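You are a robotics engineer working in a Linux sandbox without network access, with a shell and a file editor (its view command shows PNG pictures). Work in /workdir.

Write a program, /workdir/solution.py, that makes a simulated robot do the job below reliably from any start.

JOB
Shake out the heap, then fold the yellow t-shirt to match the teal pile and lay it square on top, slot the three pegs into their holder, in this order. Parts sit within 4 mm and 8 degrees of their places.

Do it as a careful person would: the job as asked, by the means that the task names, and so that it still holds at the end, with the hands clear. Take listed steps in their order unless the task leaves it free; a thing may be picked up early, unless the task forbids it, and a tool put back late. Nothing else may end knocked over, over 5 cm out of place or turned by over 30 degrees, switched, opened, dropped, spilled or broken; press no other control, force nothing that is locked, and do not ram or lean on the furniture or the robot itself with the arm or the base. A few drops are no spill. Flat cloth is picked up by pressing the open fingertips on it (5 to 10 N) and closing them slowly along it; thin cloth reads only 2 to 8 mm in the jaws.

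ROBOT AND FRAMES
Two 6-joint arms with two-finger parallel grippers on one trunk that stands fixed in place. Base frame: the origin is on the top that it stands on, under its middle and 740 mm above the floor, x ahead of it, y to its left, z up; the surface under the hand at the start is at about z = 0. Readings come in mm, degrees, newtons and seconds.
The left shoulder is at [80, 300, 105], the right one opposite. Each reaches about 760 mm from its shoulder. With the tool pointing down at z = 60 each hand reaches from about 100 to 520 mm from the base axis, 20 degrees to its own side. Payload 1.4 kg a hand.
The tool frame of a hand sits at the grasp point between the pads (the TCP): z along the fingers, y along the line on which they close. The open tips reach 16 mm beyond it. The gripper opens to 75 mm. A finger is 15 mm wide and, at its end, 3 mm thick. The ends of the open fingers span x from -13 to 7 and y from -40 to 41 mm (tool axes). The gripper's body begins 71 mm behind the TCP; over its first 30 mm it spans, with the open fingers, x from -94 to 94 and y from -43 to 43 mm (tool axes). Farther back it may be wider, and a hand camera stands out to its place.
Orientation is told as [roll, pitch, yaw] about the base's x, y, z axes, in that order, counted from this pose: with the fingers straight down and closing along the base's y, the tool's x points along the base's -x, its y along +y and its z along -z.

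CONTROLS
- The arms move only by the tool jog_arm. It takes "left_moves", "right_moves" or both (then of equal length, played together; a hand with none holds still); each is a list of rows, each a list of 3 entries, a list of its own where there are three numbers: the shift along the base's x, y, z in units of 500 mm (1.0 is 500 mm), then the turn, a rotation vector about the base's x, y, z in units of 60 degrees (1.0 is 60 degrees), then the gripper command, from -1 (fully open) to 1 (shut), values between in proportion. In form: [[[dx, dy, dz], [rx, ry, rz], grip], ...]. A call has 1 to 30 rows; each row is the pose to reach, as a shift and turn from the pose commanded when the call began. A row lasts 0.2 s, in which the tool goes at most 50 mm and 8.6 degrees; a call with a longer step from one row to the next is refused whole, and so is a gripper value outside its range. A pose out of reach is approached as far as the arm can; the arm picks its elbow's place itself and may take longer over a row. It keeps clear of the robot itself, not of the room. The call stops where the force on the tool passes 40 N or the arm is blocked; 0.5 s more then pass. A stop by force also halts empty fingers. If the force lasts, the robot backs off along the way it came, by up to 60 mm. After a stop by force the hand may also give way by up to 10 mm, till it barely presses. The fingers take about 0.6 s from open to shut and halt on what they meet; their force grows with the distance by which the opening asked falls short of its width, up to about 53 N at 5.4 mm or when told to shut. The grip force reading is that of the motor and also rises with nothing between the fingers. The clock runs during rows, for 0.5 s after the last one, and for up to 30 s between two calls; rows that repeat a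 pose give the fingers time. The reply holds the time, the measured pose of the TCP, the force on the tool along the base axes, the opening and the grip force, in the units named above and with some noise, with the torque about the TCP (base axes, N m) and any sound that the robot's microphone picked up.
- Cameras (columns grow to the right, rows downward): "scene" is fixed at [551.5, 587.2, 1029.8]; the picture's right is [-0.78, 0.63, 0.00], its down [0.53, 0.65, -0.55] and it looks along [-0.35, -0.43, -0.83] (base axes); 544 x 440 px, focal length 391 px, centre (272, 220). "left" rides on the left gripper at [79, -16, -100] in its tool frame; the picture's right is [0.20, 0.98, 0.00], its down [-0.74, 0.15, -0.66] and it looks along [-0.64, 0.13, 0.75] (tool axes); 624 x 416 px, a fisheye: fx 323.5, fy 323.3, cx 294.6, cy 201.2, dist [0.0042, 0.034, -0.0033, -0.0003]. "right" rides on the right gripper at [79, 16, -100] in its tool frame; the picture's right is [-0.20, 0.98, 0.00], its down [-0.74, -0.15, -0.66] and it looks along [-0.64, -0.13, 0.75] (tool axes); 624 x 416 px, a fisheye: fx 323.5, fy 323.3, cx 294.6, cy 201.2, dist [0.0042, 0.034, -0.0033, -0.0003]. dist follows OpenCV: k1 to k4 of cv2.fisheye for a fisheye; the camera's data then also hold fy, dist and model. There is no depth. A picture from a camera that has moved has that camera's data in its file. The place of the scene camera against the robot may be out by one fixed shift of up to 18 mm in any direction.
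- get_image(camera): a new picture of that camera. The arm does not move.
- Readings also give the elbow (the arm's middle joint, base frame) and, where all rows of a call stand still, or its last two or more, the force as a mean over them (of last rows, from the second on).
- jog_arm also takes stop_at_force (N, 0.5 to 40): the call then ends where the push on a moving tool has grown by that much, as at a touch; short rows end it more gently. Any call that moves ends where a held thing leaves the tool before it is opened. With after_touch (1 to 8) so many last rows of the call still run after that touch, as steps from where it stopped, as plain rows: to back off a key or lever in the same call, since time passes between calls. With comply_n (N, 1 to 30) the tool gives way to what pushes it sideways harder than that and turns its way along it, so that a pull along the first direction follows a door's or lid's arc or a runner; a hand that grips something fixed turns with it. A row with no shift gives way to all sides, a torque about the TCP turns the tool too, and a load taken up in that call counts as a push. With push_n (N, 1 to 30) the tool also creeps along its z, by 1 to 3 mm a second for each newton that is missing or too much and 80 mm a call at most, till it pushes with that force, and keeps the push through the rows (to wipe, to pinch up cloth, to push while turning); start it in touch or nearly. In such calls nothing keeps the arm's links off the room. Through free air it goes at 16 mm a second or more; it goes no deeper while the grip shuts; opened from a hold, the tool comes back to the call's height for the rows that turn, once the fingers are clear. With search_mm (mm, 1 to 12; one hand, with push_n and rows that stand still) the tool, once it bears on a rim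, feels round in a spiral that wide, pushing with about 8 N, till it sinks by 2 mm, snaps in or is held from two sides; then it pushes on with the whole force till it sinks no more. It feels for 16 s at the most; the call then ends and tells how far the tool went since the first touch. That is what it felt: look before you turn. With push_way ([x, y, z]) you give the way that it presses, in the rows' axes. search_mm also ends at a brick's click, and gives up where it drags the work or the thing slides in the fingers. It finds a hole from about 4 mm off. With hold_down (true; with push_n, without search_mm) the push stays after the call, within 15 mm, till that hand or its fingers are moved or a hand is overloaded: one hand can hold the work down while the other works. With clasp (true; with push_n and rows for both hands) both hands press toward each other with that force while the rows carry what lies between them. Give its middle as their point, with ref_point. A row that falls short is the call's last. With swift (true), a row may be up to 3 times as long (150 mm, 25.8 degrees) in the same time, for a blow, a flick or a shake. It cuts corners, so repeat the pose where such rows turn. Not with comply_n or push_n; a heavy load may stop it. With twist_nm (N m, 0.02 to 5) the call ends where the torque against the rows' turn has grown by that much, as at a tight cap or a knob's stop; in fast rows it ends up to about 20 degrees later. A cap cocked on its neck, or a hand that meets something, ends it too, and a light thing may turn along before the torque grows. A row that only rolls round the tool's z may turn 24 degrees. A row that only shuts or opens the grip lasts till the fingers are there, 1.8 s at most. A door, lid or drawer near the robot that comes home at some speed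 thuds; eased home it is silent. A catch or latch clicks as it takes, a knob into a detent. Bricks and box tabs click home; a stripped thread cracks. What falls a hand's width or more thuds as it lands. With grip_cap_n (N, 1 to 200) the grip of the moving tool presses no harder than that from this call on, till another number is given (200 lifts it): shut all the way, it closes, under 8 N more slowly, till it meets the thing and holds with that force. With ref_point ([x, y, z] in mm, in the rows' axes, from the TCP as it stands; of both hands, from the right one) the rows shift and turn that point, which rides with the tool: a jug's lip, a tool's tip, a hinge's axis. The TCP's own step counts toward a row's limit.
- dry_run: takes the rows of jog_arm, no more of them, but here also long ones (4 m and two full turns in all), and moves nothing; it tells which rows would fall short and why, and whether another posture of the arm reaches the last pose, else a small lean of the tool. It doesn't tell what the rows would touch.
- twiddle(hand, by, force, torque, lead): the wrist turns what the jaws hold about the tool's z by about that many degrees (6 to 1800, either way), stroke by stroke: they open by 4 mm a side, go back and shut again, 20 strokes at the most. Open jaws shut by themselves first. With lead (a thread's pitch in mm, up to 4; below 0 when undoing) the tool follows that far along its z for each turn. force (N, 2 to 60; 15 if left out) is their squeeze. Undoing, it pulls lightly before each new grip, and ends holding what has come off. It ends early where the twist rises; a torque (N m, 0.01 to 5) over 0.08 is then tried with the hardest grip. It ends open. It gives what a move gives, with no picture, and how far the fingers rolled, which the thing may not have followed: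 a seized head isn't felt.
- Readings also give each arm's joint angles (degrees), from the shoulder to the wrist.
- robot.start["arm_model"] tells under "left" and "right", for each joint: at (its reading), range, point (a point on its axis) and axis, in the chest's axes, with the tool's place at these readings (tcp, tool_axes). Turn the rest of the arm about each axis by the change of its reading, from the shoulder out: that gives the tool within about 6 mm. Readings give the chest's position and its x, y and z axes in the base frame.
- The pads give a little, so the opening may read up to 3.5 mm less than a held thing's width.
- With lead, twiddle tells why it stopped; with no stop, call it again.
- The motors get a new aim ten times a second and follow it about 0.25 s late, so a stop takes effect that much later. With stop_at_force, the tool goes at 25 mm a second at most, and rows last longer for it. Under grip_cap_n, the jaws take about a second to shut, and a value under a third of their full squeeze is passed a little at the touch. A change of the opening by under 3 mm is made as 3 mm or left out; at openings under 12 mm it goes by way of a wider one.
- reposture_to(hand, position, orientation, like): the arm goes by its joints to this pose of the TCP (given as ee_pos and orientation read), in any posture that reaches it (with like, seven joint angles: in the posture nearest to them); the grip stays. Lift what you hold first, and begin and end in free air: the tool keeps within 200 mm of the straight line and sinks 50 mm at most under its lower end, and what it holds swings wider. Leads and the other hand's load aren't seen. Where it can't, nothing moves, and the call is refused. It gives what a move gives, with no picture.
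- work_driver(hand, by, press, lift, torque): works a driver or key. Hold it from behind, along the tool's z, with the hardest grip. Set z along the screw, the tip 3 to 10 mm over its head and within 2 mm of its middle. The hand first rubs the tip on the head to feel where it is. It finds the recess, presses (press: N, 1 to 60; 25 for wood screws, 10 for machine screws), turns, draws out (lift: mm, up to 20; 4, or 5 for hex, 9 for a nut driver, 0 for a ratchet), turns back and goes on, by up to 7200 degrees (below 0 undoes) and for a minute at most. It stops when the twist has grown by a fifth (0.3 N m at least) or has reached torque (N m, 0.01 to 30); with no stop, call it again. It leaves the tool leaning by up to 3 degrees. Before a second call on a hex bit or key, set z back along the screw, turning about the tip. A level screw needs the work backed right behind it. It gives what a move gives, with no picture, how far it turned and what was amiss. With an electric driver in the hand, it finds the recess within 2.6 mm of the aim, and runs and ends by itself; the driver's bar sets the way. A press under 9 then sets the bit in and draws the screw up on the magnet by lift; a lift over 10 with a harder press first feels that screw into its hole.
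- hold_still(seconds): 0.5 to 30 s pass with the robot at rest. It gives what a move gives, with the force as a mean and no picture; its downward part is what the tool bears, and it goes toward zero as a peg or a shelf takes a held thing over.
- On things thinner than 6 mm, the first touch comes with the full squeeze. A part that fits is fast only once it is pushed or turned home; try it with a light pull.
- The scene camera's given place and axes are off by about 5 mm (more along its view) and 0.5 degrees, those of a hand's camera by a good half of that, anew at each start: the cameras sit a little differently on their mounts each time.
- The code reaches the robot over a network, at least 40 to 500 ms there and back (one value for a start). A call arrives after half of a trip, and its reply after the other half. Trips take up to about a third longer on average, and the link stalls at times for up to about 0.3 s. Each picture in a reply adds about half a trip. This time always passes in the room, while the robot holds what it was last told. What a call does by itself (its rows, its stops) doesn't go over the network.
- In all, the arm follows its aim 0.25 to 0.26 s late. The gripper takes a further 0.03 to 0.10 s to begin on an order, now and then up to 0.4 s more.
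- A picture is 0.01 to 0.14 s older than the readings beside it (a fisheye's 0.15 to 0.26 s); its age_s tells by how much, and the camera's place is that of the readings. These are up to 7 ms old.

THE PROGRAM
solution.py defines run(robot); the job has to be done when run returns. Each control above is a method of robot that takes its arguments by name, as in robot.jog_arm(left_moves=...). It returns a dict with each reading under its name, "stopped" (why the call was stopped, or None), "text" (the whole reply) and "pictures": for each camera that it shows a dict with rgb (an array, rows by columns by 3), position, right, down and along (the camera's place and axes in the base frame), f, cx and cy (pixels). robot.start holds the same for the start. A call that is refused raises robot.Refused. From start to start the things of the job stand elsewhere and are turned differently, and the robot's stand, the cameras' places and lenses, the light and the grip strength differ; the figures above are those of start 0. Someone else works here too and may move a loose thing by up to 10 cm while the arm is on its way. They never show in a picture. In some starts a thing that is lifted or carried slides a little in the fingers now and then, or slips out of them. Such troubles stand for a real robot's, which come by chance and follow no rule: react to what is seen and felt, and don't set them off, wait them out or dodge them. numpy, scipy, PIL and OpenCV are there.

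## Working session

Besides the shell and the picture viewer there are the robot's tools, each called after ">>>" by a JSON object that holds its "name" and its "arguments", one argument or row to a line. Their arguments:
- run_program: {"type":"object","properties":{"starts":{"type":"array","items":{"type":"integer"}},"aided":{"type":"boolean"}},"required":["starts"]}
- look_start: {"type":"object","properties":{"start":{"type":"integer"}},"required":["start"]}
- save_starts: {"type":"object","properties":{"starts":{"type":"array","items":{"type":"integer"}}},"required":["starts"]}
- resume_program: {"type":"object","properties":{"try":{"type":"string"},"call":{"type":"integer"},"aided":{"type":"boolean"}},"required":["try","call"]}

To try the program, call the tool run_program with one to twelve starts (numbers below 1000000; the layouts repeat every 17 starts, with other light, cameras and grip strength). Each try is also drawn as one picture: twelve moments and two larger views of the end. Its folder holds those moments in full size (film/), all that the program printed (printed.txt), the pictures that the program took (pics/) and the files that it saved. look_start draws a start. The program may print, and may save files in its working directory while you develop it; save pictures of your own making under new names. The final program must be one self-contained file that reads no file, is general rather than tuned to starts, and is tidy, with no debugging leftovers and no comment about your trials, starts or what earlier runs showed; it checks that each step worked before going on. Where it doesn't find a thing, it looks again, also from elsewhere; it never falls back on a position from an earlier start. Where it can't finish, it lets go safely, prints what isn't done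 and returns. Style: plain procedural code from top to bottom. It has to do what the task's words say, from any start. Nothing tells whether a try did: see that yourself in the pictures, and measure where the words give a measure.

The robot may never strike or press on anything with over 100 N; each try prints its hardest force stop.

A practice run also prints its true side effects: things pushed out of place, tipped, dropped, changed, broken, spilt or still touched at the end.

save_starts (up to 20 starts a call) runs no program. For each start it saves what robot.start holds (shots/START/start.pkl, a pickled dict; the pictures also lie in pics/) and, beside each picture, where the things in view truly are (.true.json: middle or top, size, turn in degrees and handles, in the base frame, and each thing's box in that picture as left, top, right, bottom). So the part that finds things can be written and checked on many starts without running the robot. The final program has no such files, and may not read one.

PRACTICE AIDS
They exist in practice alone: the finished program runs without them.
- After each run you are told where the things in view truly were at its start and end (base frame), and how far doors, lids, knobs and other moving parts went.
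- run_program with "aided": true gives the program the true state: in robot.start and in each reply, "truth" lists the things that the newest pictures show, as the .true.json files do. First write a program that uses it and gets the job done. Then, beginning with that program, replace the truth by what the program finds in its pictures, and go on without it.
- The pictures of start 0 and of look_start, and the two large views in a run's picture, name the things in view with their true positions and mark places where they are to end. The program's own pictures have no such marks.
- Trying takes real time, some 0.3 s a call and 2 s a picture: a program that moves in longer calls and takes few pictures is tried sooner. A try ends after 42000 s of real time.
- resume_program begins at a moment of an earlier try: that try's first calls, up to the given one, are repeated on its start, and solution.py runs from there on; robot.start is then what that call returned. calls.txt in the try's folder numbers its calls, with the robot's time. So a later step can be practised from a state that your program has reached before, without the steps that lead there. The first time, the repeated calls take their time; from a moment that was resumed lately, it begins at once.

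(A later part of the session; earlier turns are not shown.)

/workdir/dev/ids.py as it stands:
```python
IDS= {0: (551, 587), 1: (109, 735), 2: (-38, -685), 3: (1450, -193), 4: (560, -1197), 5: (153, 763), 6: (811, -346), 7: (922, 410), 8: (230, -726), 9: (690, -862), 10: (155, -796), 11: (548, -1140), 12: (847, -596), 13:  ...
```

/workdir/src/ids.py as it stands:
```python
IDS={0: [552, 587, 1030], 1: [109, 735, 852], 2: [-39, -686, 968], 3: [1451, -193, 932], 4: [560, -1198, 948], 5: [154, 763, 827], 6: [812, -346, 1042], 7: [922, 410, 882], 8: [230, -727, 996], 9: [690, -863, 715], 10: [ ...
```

```bash
cd /workdir; ls; ls runs; wc -l src/*; cat src/build.sh; cat src/a_arm.py
```

```text
dev
old
pics
runs
shots
solution.py
src
start0
002_start3
003_start11
003_start3
003_start4
003_start6
003_start9
004_start1
004_start13
004_start15
004_start16
004_start2
004_start3
004_start4
004_start5
004_start6
004_start7
004_start8
004_start9
005_start1
005_start13
005_start15
005_start2
005_start3
005_start4
005_start6
005_start9
006_start1
006_start13
006_start15
006_start16
006_start2
006_start3
006_start4
006_start5
006_start6
006_start7
006_start8
006_start9
007_start1
008_start2
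009_start1
009_start2
010_start1
010_start2
012_start1
012_start13
012_start15
012_start16
012_start18
012_start21
012_start25
012_start30
012_start32
012_start33
012_start4
012_start8
013_start1
013_start2
013_start3
013_start4
013_start5
013_start6
014_start1
014_start13
014_start15
014_start16
014_start18
014_start2
014_start21
014_start25
014_start3
014_start4
014_start5
014_start8
015_start0
015_start1
015_start12
015_start13
015_start2
015_start3
015_start4
015_start5
015_start6
015_start7
015_start8
015_start9
  278 src/a_arm.py
  146 src/b_see.py
    1 src/build.sh
  196 src/c_cloth.py
  231 src/d_shirt.py
  239 src/e_pegs.py
   94 src/fake.py
   11 src/fk.py
    1 src/ids.py
   50 src/job11.py
   32 src/job13.py
   58 src/job14.py
   45 src/job15.py
   18 src/job16.py
   41 src/z_dbg.py
 1441 total
cd /workdir/src; cat a_arm.py b_see.py c_cloth.py d_shirt.py $(ls e_*.py 2>/dev/null) z_dbg.py ids.py $1 > ../solution.py
from itertools import product

import cv2
import numpy as np
from scipy.optimize import least_squares
from scipy.spatial.transform import Rotation as Rot

HANDS = ("left", "right")
SIDE = {"left": 1, "right": -1}
OTHER = {"left": "right", "right": "left"}
BASE = {"left": np.array([60.0, 300.0]), "right": np.array([60.0, -300.0])}
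TOOL_DOWN = np.diag([-1.0, 1.0, -1.0])
TIP = np.array([-3.0, 0.0, 16.0])  # middle of the fingertips, in the tool frame
WRIST_TO_TIP = TIP + [43.5, 0, 166.5]
UP = np.array([0.0, 0.0, 1.0])
AHEAD = np.array([1.0, 0.0])
JOINT_RANGE = np.array([[-140, -84, 48, -83, -83, -113], [140, 114, 168, 83, 83, 113]])
# Balls that stand for the left arm (the right one mirrors y): link, centre in the link's frame, radius.
BALLS = np.array([
    [0, 0, 0, 137, 50], [0, 0, -10, 262, 58], [1, 0, -5, 70, 39], [1, 0, -5, 125, 25], [1, 0, -7, 180, 24],
    [1, -5, -19, 265, 22], [2, 0, -25, 49, 20], [2, -78, 0, 79, 30], [2, -35, 0, 79, 25], [3, 7, -13, 36, 20],
    [4, 8, 0, -83, 30], [4, -82, -38, -92, 14], [4, -88, 35, -92, 12], [4, 81, -23, -135, 14],
    [4, 70, 26, -98, 10], [4, -45, 0, -100, 25], [4, 3, 0, -10, 14]])
RADII = BALLS[:, 4]

state = {}  # the robot, its newest readings and the openings asked of the jaws


class Setback(Exception):
    """A step did not work out."""


# ---------------------------------------------------------------- geometry

def unit(v):
    v = np.asarray(v, float)
    return v / (np.linalg.norm(v) + 1e-12)


def at(p, z):
    return np.array([p[0], p[1], z], float)


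def left_of(d):
    return np.array([-d[1], d[0]])


def angle(d):
    return np.degrees(np.arctan2(d[1], d[0]))


def heading(degrees):
    return np.array([np.cos(np.radians(degrees)), np.sin(np.radians(degrees))])


def turn(axis, degrees):
    """Rotations about one axis."""
    return Rot.from_rotvec(np.multiply.outer(np.radians(degrees), unit(axis))).as_matrix()


def tilt(lean):
    """Turn that leans the fingertips along `lean`, by its length in degrees."""
    return turn([lean[1], -lean[0], 0], np.hypot(*lean))


def tool(yaw, lean=(0, 0)):
    return tilt(lean) @ turn(UP, yaw) @ TOOL_DOWN


def axes_from(x, z):
    """Tool axes with this x, and z as near to the given one as that allows."""
    x = unit(x)
    z = unit(z - x * (x @ z))
    return np.column_stack([x, np.cross(z, x), z])


def turn_between(Ra, Rb):
    return np.degrees(Rot.from_matrix(Rb @ Ra.T).as_rotvec())


def between(a, b, t):
    """The pose a share t of the way from a to b. A pose is (place of the fingertips, tool axes as columns)."""
    return a[0] + (b[0] - a[0]) * t, cv2.Rodrigues(np.radians(turn_between(a[1], b[1])) * t)[0] @ a[1]


# ---------------------------------------------------------------- arm model

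def joints(hand, p, R):
    """Joint angles for a pose or a stack of poses. Beyond reach the elbow bends backward."""
    wrist = p - R @ WRIST_TO_TIP - at(BASE[hand], 105)
    swing = np.arctan2(wrist[..., 1], wrist[..., 0])
    cos, sin = np.cos(swing)[..., None], np.sin(swing)[..., None]
    out, left, up = cos * R[..., 0, :] + sin * R[..., 1, :], cos * R[..., 1, :] - sin * R[..., 0, :], R[..., 2, :]
    pitch = np.arctan2(out[..., 2], up[..., 2]) % (2 * np.pi)
    r = np.hypot(wrist[..., 0], wrist[..., 1]) - 20 - 73.9 * np.sin(pitch)
    h = wrist[..., 2] - 73.9 * np.cos(pitch)
    c = (r * r + h * h - 264 ** 2 - 252.2 ** 2) / (2 * 264 * 252.2)
    bend = np.arccos(np.clip(c, -1, 1)) - np.maximum(0, c - 1)
    shoulder = np.arctan2(r, h) - np.arctan2(252.2 * np.sin(bend), 264 + 252.2 * np.cos(bend))
    elbow = bend + np.radians(13.77)
    x = out * np.cos(pitch)[..., None] - up * np.sin(pitch)[..., None]
    return np.degrees(np.stack([swing, shoulder, elbow, pitch - shoulder - elbow,
                                np.arcsin(np.clip(left[..., 2], -1, 1)), np.arctan2(-x[..., 1], x[..., 0])], -1))


def frames(hand, q):
    """Origins and axes of the links for a stack of joint angles; the last one is the tool's pose."""
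    x, y, z = np.eye(3)
    swing = turn(z, q[:, 0])
    upper, fore, wrist = [swing @ turn(y, a) for a in (q[:, 1], q[:, 1:3].sum(1) - 13.77, q[:, 1:4].sum(1))]
    neck = wrist @ turn(x, -q[:, 4])
    axes = [upper, fore, wrist, neck, neck @ turn(z, q[:, 5])]
    steps = [at(BASE[hand], 105) + 20 * swing @ x, 264 * upper @ z, 252.2 * fore @ z, 73.9 * wrist @ z,
             axes[4] @ WRIST_TO_TIP]
    return np.cumsum(steps, 0), np.array(axes)


def balls(hand, q):
    """Centres of the arm's balls, for each row of joint angles."""
    origins, axes = frames(hand, np.atleast_2d(q))
    link = BALLS[:, 0]
    return np.swapaxes(origins[link], 0, 1) + np.einsum("bnij,bj->nbi", axes[link], BALLS[:, 1:4] * [1, SIDE[hand], 1])


def gap(a, b):
    """Least distance between two arms, given by their balls."""
    return (np.linalg.norm(a[:, :, None] - b[:, None], axis=-1) - RADII[:, None] - RADII).min((1, 2))


def strain(hand, q, other, floor):
    """By how much postures break the joints' ranges or come too near the arm's own axis, the table,
    the trunk or the other arm."""
    own = balls(hand, q)
    shoulder, elbow, pitch = np.radians([q[:, 1], q[:, 1:3].sum(1) - 13.77, q[:, 1:4].sum(1)])
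    excess = [
        (12 - 264 * np.sin(shoulder) - 252.2 * np.sin(elbow) - 73.9 * np.sin(pitch)) / 4,
        np.maximum(JOINT_RANGE[0] - q, q - JOINT_RANGE[1]).max(1),
        np.minimum(q[:, 2] - 123, q[:, 2] + 0.35 * q[:, 3] - 146),
        (floor + 6 + RADII - own[..., 2])[:, :-1].max(1),
        (58 + RADII - np.linalg.norm(own[..., :2], axis=-1)).max(1),
        (105 + RADII - np.linalg.norm(own - at(BASE[OTHER[hand]], 50), axis=-1)).max(1),
        np.zeros(len(q)) if other is None else (36 - gap(own, other)) / 2]
    return (np.maximum(0, excess) ** 2).sum(0)


def plan(wishes, care=(1, 1, 1, 0), floor=0, before=None):
    """Tool axes, as near to each hand's wish as the arms can take them.

    A wish is (places, axes). `care` weighs the errors of the tool's x, y and z and of the slope of its y;
    `before` holds the poses just before, to whose joint angles the new ones keep close.
    """
    dice = np.random.default_rng(0)
    best = {h: (before or wishes)[h][1] for h in wishes}
    arms = {h: None if h in wishes else balls(h, joints(h, *pose(h))) for h in HANDS}
    total = {}
    for spread in (30, 18, 10, 6, 3, 1.5):
        for h, (places, wish) in wishes.items():
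            turns = Rot.from_rotvec(dice.normal(0, spread, (120, 3)), degrees=True).as_matrix()
            R = np.concatenate([[best[h], wish], turns @ best[h]])
            cost = ((R - wish) ** 2).sum(1) @ care[:3] + care[3] * (R[:, 2, 1] - wish[2, 1]) ** 2
            for p in np.atleast_2d(places):
                q = joints(h, p, R)
                cost += strain(h, q, arms[OTHER[h]], floor) / 30 + (np.maximum(0, abs(q[:, 4]) - 55) / 50) ** 2
            if before:
                cost += (((q - joints(h, *before[h])) / 55) ** 4).sum(1)
            best[h], arms[h], total[h] = R[cost.argmin()], balls(h, q[cost.argmin()]), cost.min()
    return best, sum(total.values())


def planned(stations, care, floor=0):
    """Stations (dicts of the hands' wished poses), cut short and given axes that the arms can take."""
    done = [{h: pose(h) for h in stations[0]}]
    for a, b in zip(done[:1] + list(stations), stations):
        count = 1 + int(max(max(np.linalg.norm(b[h][0] - a[h][0]) / 70,
                                np.linalg.norm(turn_between(a[h][1], b[h][1])) / 25) for h in b))
        for t in np.linspace(0, 1, count + 1)[1:]:
            wishes = {h: between(a[h], b[h], t) for h in b}
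            axes, cost = plan(wishes, care, floor, done[-1])
            done.append({h: (wishes[h][0], axes[h]) for h in b})
            trace(done[-1], wishes, cost)  #dbg
    return done[1:]


# ---------------------------------------------------------------- moving

def reading(hand, name):
    return state["readings"][hand + "_" + name]


def pose(hand):
    R = Rot.from_euler("xyz", reading(hand, "orientation"), degrees=True).as_matrix() @ TOOL_DOWN
    return np.array(reading(hand, "ee_pos"), float) + R @ TIP, R


def play(rows, **options):
    """Play each hand's rows of (place, axes, opening); tells why they were stopped, if they were."""
    count = len(next(iter(rows.values())))
    for first in range(0, count, 30):
        moves = {}
        for hand, own in rows.items():
            p0, R0 = own[first - 1][:2] if first else pose(hand)
            moves[hand + "_moves"] = [
                [((p - R @ TIP - p0 + R0 @ TIP) / 500).tolist(), (turn_between(R0, R) / 60).tolist(),
                 float(np.clip(1 - opening / 37.5, -1, 1))]
                for p, R, opening in own[first:first + 30]]
            state["opening"][hand] = own[first:first + 30][-1][2]
        state["readings"] = state["robot"].jog_arm(**moves, **options)
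        note(rows)  #dbg
        if state["readings"]["stopped"]:
            return state["readings"]["stopped"]
    return None


def go(*stations, step=46, opening=None, wait=0, rest=0, **options):
    """Straight moves through stations (dicts of the hands' poses), in rows of at most `step` mm,
    with `wait` rows at the first station and `rest` rows at the last."""
    path = [{h: pose(h) for h in stations[0]}, *stations]
    degrees = 20 if options.get("swift") else 8
    total = np.cumsum([0] + [1e-6 + max(
        max(np.linalg.norm(b[h][0] - b[h][1] @ TIP - a[h][0] + a[h][1] @ TIP) / step,
            np.linalg.norm(turn_between(a[h][1], b[h][1])) / degrees) for h in a) for a, b in zip(path, path[1:])])
    marks = np.interp(np.linspace(0, total[-1], int(total[-1]) + 2)[1:], total, np.arange(len(path)))
    rows = {h: [] for h in path[0]}
    for mark in sorted([*marks, *[1] * wait, *[marks[-1]] * rest]):
        i = min(int(mark), len(path) - 2)
        for h, own in rows.items():
            own.append((*between(path[i][h], path[i + 1][h], mark - i),
                        state["opening"][h] if opening is None else opening))
    return play(rows, **options)


def shifted(hands, shift):
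    """The hands' poses, moved by one shift."""
    return {h: (pose(h)[0] + shift, pose(h)[1]) for h in hands}


def fly(goals, above=120, opening=None):
    """Quick moves of empty hands by their joints at a safe height, one after the other where they would meet."""
    ends = [{h: pose(h) for h in goals}, goals]
    if max(np.linalg.norm((goals[h][0] - pose(h)[0])[:2]) + np.linalg.norm(turn_between(goals[h][1], pose(h)[1]))
           for h in goals) < 50:
        return go(goals, opening=opening, rest=1)
    raised = []
    for end in ends:
        wishes = {h: (at(p, max(p[2], above)), R) for h, (p, R) in end.items()}
        axes = plan(wishes, floor=above - 40)[0]
        raised.append({h: (wishes[h][0], axes[h]) for h in goals})
    first, last = [{h: joints(h, *end.get(h, pose(h))) for h in HANDS} for end in raised]
    t = np.linspace(0, 1, 25)
    routes = []
    for share, lead in ((1, "left"), (0.7, "left"), (0.7, "right"), (0.5, "left"), (0.5, "right")):
        q = {h: first[h] + np.outer(np.clip((t if h == lead else t - 1 + share) / share, 0, 1), last[h] - first[h])
             for h in HANDS}
        routes.append((sum(strain(h, q[h], balls(OTHER[h], q[OTHER[h]]), 0).max() for h in goals) - 40 * share, q))
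    log('  fly', [round(r[0]) for r in routes])  #dbg
    tools = {h: [part[-1] for part in frames(h, q)] for h, q in min(routes, key=lambda r: r[0])[1].items()}
    middle = [{h: (at(tools[h][0][i], max(tools[h][0][i][2], above)), tools[h][1][i]) for h in goals}
              for i in range(len(t))]
    return go(*middle, goals, step=100, opening=opening, rest=1, swift=True)


def park(centre=(340, 0), radius=260):
    """Put the arms where they hide least of a patch of the table from the scene camera."""
    eye = np.array(state["robot"].start["pictures"]["scene"]["position"], float)
    spots = np.array([at(centre + r * radius * heading(a), 0) for r in (0.5, 1) for a in range(0, 360, 15)])
    sight = (eye - spots) / np.linalg.norm(eye - spots, axis=1)[:, None]
    goals = {}
    for hand in HANDS:
        options = []
        for swing, r in product((70, 100, 130), (250, 380)):
            out = heading(SIDE[hand] * swing)
            goal = at(BASE[hand] + r * out, 150), tool(angle(out), out * 12)
            miss = np.linalg.norm(np.cross(balls(hand, joints(hand, *goal))[0, :, None] - spots, sight), axis=-1)
            options.append(((miss < np.maximum(RADII, 45)[:, None] + 25).any(0).sum() + swing / 100 + r / 1000, goal))
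        goals[hand] = min(options, key=lambda o: o[0])[1]
    fly(goals, above=140)
```

```bash
cd /workdir; cat src/b_see.py src/c_cloth.py
```

```text
# ---------------------------------------------------------------- seeing

def look(camera):
    reply = state["robot"].get_image(camera=camera)
    keep(camera, reply)  #dbg
    return reply["pictures"][camera]


def project(picture, points):
    axes = np.array([picture["right"], picture["down"], picture["along"]], float)
    q = (points - np.array(picture["position"], float)) @ axes.T
    if "dist" in picture:
        r = np.hypot(q[..., 0], q[..., 1]) + 1e-9
        theta = np.arctan2(r, q[..., 2])
        scale = theta * np.polyval(list(picture["dist"])[::-1] + [1], theta ** 2) / r
    else:
        scale = 1 / np.maximum(q[..., 2], 1)
    return (picture["cx"] + picture["f"] * q[..., 0] * scale,
            picture["cy"] + picture.get("fy", picture["f"]) * q[..., 1] * scale)


def grid(centre, half, step, along=AHEAD):
    """Places on the table, row by row along `along`; `half` is the half length and half width."""
    s, t = np.meshgrid(*[np.arange(-v, v + step / 2, step) for v in np.broadcast_to(half, 2)], indexing="ij")
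    return np.asarray(centre[:2], float) + s[..., None] * along + t[..., None] * left_of(along)


def sample(picture, points):
    """The picture's colours at a grid of points; black where it does not show them."""
    u, v = project(picture, points)
    smooth = cv2.GaussianBlur(np.asarray(picture["rgb"], np.float32), (0, 0), 0.6)
    return cv2.remap(smooth, u.astype(np.float32), v.astype(np.float32), cv2.INTER_LINEAR)


def top_view(picture, places, z):
    return sample(picture, np.dstack([places, np.full(places.shape[:2], float(z))]))


def disc(pixels):
    return cv2.getStructuringElement(cv2.MORPH_ELLIPSE, (int(pixels) | 1, int(pixels) | 1))


def morph(mask, operation, pixels):
    return cv2.morphologyEx(mask.astype(np.uint8), operation, disc(pixels)) > 0


def yellowness(view):
    r, g, b = view[..., 0], view[..., 1], view[..., 2]
    return np.where(r > g - 12, (g - b - 0.7 * (r - g)) / (g + 60), 0)


def yellow(view, step):
    """Yellow cloth, with the narrow highlights on it that the camera shows as white."""
    cloth = yellowness(view) > 0.11
    white = (view[..., :2].min(-1) > 246) & ~cloth
    narrow = white & ~morph(morph(white, cv2.MORPH_OPEN, 24 / step), cv2.MORPH_DILATE, 16 / step)
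    return cloth | (narrow & morph(cloth, cv2.MORPH_DILATE, 20 / step))


def teal(view, step):
    r, g, b = view[..., 0], view[..., 1], view[..., 2]
    return (np.minimum(g, b + 15) - r) / (g + 40) > 0.13


def patches(picture, colour, centre, half, step, heights):
    """Points of the table under each thing of a colour that fills these heights; the largest comes first."""
    places = grid(centre, half, step)
    views = [top_view(picture, places, z) for z in heights]
    mask = morph(np.all([colour(v, step) for v in views], 0), cv2.MORPH_OPEN, 4 / step)
    weight = np.clip(yellowness(views[0]) - 0.15, 0.001, 0.1) if colour is yellow else mask
    found = []
    for outline in cv2.findContours(mask.astype(np.uint8), cv2.RETR_EXTERNAL, cv2.CHAIN_APPROX_NONE)[0]:
        if cv2.contourArea(outline) * step ** 2 > 120:
            found.append(cv2.drawContours(np.zeros(mask.shape, np.uint8), [outline], -1, 1, -1) > 0)
    return [places[inside] for inside in sorted(found, key=lambda inside: -weight[inside].sum())]


def footprint(*search):
    return (patches(*search) + [np.zeros((0, 2))])[0]


def nearby(points, p, radius):
    return points[np.linalg.norm(points - p[:2], axis=1) < radius]


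def tip_of(points, out):
    reach = points @ out
    return points[reach > reach.max() - 3].mean(0)


def corner_of(points, side, end):
    """Where a thing's side and end meet; `side` and `end` point outward, at right angles."""
    p = tip_of(points, unit(side + end))
    for _ in range(2):
        back, inward = (p - points) @ end, (p - points) @ side
        along_side = points[(back > 12) & (back < 36)]
        along_end = points[(inward > 6) & (inward < 32)]
        if min(len(along_side), len(along_end)) < 10:
            break
        p = side * np.percentile(along_side @ side, 99) + end * np.percentile(along_end @ end, 99)
    return p


def farthest_pair(points):
    hull = cv2.convexHull(points.astype(np.float32))[:, 0].astype(float)
    apart = np.linalg.norm(hull[:, None] - hull, axis=-1)
    return hull[list(np.unravel_index(apart.argmax(), apart.shape))]


def box_of(points, toward=AHEAD):
    """Middle, axis (the one nearest to `toward`), length and width of the tightest box."""
    centre, _, degrees = cv2.minAreaRect(points.astype(np.float32))
    axis = max((heading(degrees + k) for k in (0, 90, 180, 270)), key=lambda d: d @ toward)
    return np.array(centre), axis, np.ptp(points @ axis), np.ptp(points @ left_of(axis))


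def see_shirt(thick=8):
    """The shirt's footprint in the scene camera, with the arms out of the way."""
    park()
    points = footprint(look("scene"), yellow, (350, 80), (290, 480), 2, (1, thick))
    if len(points) < 2000:
        raise Setback("the yellow shirt is not in sight")
    return points + state["scene shift"]


def look_down(hand, target, height=360):
    """A picture from as nearly straight above `target` as the hand's camera gets."""
    start = state["robot"].start["pictures"][hand]
    p0, R0 = state["start pose"][hand]
    mount = R0.T @ (np.array(start["position"]) - p0)
    sight = R0.T @ unit(np.array(start["along"]) - 0.25 * np.array(start["down"]))
    out = unit(target[:2] - BASE[hand])
    other = balls(OTHER[hand], joints(OTHER[hand], *pose(OTHER[hand])))
    options = []
    for back, aside in product(range(-80, 400, 40), (0, -60, 60)):
        eye = target + at(left_of(out) * aside - out * back, height)
        R = turn(target - eye, np.arange(0, 360, 10)) @ Rot.align_vectors([unit(target - eye)], [sight])[0].as_matrix()
        p = eye - R @ mount
        q = joints(hand, p, R)
        cost = np.hypot(back, aside) + 0.3 * abs(q[:, 5]) + 10 * strain(hand, q, other, 100)
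        options.append((cost.min(), p[cost.argmin()], R[cost.argmin()]))
    fly({hand: min(options, key=lambda o: o[0])[1:]}, above=170, opening=75)
    go(shifted([hand], 0))
    return look(hand)


# ---------------------------------------------------------------- holding cloth

HOVER = 55  # how far the hand stands back to look at what it is to pinch
ALONG_EDGE = (1, 0.12, 0.12, 0)  # cloth bends freely about the fingertips' edge, the tool's x


def held(hand):
    return reading(hand, "grip_width") > 0.8


def spot(p, inward, depth, find, camera=None, trust=0):
    """A place to pinch, `depth` mm in from the cloth's edge at p. `find` picks p anew from the points seen around it.

    `camera` is the side on which the hand's camera is to be, if it matters, and `trust` the weight that p keeps
    along the camera's line of sight.
    """
    p = np.asarray(p[:2], float)
    return {"seen": p, "p": p, "inward": unit(inward), "depth": depth, "find": find, "camera": camera, "trust": trust}


def tip_spot(p, out, depth, inward=None, camera=None):
    """On the tip of the cloth at p, which points along `out`."""
    def find(near):
        return tip_of(near - np.outer(((near - p) @ left_of(out)) ** 2 / 60, out), out)
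    return spot(p, -out if inward is None else inward, depth, find, camera)


def edge_spot(points, side, end, back, depth, slant=0, camera=None, trust=0):
    """On the edge that faces `side`, `back` mm from its corner with the edge that faces `end`;
    the pinch goes in by `slant` degrees askew, toward the diagonal."""
    def find(near):
        return corner_of(near, side, end) - end * back
    return spot(find(points), -heading(slant) @ [side, end], depth, find, camera, trust)


def pinch_axes(spots, slope):
    """Tool axes for closing across each edge, with the inner fingertip raised by `slope` degrees."""
    options = []
    for turns in product((0, 180), repeat=len(spots)):
        wishes = {}
        for (h, s), extra in zip(spots.items(), turns):
            R = tool(angle(s["inward"]) + 90 + extra, s["inward"] * slope)
            if s["camera"] is None or R[:2, 0] @ s["camera"] > 0:
                wishes[h] = np.array([at(s["p"] - R[:2, 2] * HOVER / 2, HOVER), at(s["p"] - s["inward"] * 4, 8),
                                      at(s["p"] + s["inward"] * s["depth"], 3)]), R
        if len(wishes) == len(spots):
            options.append(plan(wishes, (0.15, 1, 0.15, 12)))
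    axes, cost = min(options, key=lambda o: o[1])
    trace({h: (at(s['p'], 3), axes[h]) for h, s in spots.items()}, None, cost)  #dbg
    return axes


def jaws(s, R):
    """The line from the outer to the inner fingertip for a pinch at this spot."""
    across = R[:, 1] * np.sign(R[:2, 1] @ s["inward"])
    return across * min(75, (s["depth"] + 13) / np.hypot(*across[:2]))


def over(spots, axes, height, back=0):
    """Poses with the lower fingertip this high over each spot; the arms sag as the tool pitches."""
    poses = {}
    for h, s in spots.items():
        R, line = axes[h], jaws(s, axes[h])
        middle = s["p"] + s["inward"] * s["depth"] - line[:2] / 2 - R[:2, 2] * back
        poses[h] = at(middle, height + abs(line[2]) / 2 + 16 * abs(R[2, 0])), R
    return poses


def aim(spots, thick, slope, above):
    """Bring the open hands over the spots and correct these by the hands' cameras; gives the tool axes."""
    axes = pinch_axes(spots, slope)
    for _ in range(3):
        state["opening"].update({h: np.linalg.norm(jaws(s, axes[h])) for h, s in spots.items()})
        fly(over(spots, axes, HOVER, HOVER / 2), above)
        moved = 0
        for h, s in spots.items():
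            picture, floor = look(h), 1 + 10 * abs(axes[h][2, 0])
            near = nearby(footprint(picture, yellow, s["p"], 85, 1, (floor, floor + thick)), s["p"], 70)
            if len(near) < 150:
                raise Setback("the cloth is not where it was seen")
            change = s["find"](near) - s["p"]
            log('  refine', h, s['p'].round(), change.round(1))  #dbg
            sight = unit(s["p"] - picture["position"][:2])
            s["p"] = s["p"] + change - sight * np.clip(change @ sight, -30, 30) * s["trust"]
            s["camera"] = axes[h][:2, 0]
            moved = max(moved, np.linalg.norm(change))
        if moved > 5:
            axes = pinch_axes(spots, slope)
        if moved < 24:
            break
    return axes


def pinch(spots, thick, slope, above):
    """Set one fingertip inside each edge and sweep the edge against it with the other."""
    axes = aim(spots, thick, slope, above)
    go(over(spots, axes, thick + 16), over(spots, axes, 3), step=24)
    if V['pics']: [look(h) for h in spots]  #dbg
    rows = {}
    for h, s in spots.items():
        (p, R), line = pose(h), jaws(s, axes[h])
        closing = line * [1, 1, -np.sign(line[2])] / 2
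        rows[h] = [(p + closing * (1 - share), R, state["opening"][h] * share)
                   for share in (1, 1, 1, 1, 0.8, 0.6, 0.4, 0.2, 0, 0)]
    play(rows, push_n=V['push'], push_way=[0, 0, -1])
    for h, s in spots.items():
        state["grip"][h] = dict(s, pose=pose(h))


def take(spots, thick=6, slope=6, above=110, least=0.8):
    """Pinch the cloth at these spots, deeper where a hand gets less than `least` mm of it."""
    for attempt in range(3):
        pinch(spots, thick, slope, above)
        spots = {h: dict(s, depth=s["depth"] + 7, trust=0) for h, s in spots.items()
                 if reading(h, "grip_width") < (least if attempt < 2 else 0.8)}
        if not spots:
            return
        log('MISS', list(spots))  #dbg
        let_go({h: -s["inward"] * 20 for h, s in spots.items()})
    raise Setback("the fingers do not get hold of the cloth")


def carry(stations, care=ALONG_EDGE, floor=0, **options):
    """Move with cloth in the hands and check that it is still there."""
    route = planned(stations, care, floor)
    for _ in range(2):
        stopped = go(*route, **options)
        if not all(held(h) for h in route[0]):
            raise Setback("the cloth slipped from the fingers")
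        if not stopped:
            return
        away = [sum(np.linalg.norm(p - pose(h)[0]) for h, (p, _) in station.items()) for station in route]
        route = route[np.argmin(away):]
    raise Setback("the arm was stopped: " + stopped)


def let_go(sweeps, gap=16):
    """Open the hands and brush the pinched edges flat, each along its sweep."""
    if V['pics'] or V.pop('once', 0): [look(h) for h in sweeps]  #dbg
    raised = {h: (pose(h)[0] + UP * abs(pose(h)[1][2, 1]) * gap / 2, pose(h)[1]) for h in sweeps}
    route = planned([{h: (p + at(sweeps[h] * share, rise), R) for h, (p, R) in raised.items()}
                     for share, rise in ((1, 4), (1.3, 60))], (1, 1, 1, 0))
    state["opening"].update({h: reading(h, "grip_width") + gap for h in sweeps})
    go(raised, *route, step=28, wait=3)


def span():
    return np.linalg.norm(pose("left")[0] - pose("right")[0])


def midpoint():
    return (pose("left")[0] + pose("right")[0])[:2] / 2


def tension():
    across = unit(pose("left")[0] - pose("right")[0])
    return (np.array(reading("right", "wrist_force")) - reading("left", "wrist_force")) @ across / 2


def follow(hand, rotation, lean):
    """Tool axes that keep the fingertips' edge along the pinched cloth, turned by `rotation` since the pinch;
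    `lean` is how far the fingertips point toward the cloth."""
    grip = state["grip"][hand]
    inward = at(grip["inward"], 0)
    edge = np.cross(UP, inward)
    edge *= np.sign(edge @ grip["pose"][1][:, 0])
    return axes_from(rotation @ edge, rotation @ inward * np.tan(np.radians(lean)) - UP)


def pair(centre, half, z, yaw=0, hang=0, lean=10):
    """Both hands `half` mm to the left and right of a centre, turned with the cloth that they hold:
    the line between them to `yaw`, and the cloth about that line by `hang` degrees."""
    grips = state["grip"]
    line = at(left_of(heading(yaw)), 0)
    swing = turn(UP, angle(line) - angle(grips["left"]["pose"][0] - grips["right"]["pose"][0]))
    return {h: (at(centre, z) + SIDE[h] * half * line, follow(h, turn(line, hang) @ swing, lean)) for h in HANDS}


def fold(line, out, rise, end, lean, brush, sweep=180):
    """Turn the held cloth over, like a page, about a line; `out` points from the line toward the hands."""
    hinge = at(left_of(out), 0)
    apart = np.sign((pose("left")[0] - pose("right")[0]) @ hinge) * hinge
    stations = [{} for _ in range(10)]
    for h, grip in state["grip"].items():
        inside = grip["inward"] * grip["depth"]
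        radius = (grip["seen"] + inside - line[h]) @ out
        start, goal = pose(h)[0], at(grip["p"] + inside - 2 * radius * out, end) + SIDE[h] * apart * V['taut']
        log('  fold', h, 'radius', round(radius), 'start', start.round(), 'nominal', (grip['p'] + inside).round(), 'goal', goal.round())  #dbg
        for station, t in zip(stations, np.linspace(0.1, 1, 10)):
            station[h] = (start + (goal - start) * (1 - np.cos(np.pi * t)) / 2 + UP * radius * rise * np.sin(np.pi * t),
                          follow(h, turn(hinge, -sweep * t), 6 + (lean - 6) * t))
    carry(stations, step=34)
    V['once'] = 1  #dbg
    let_go({h: -brush * (g["inward"] - 2 * out * (g["inward"] @ out)) for h, g in state["grip"].items()})
```

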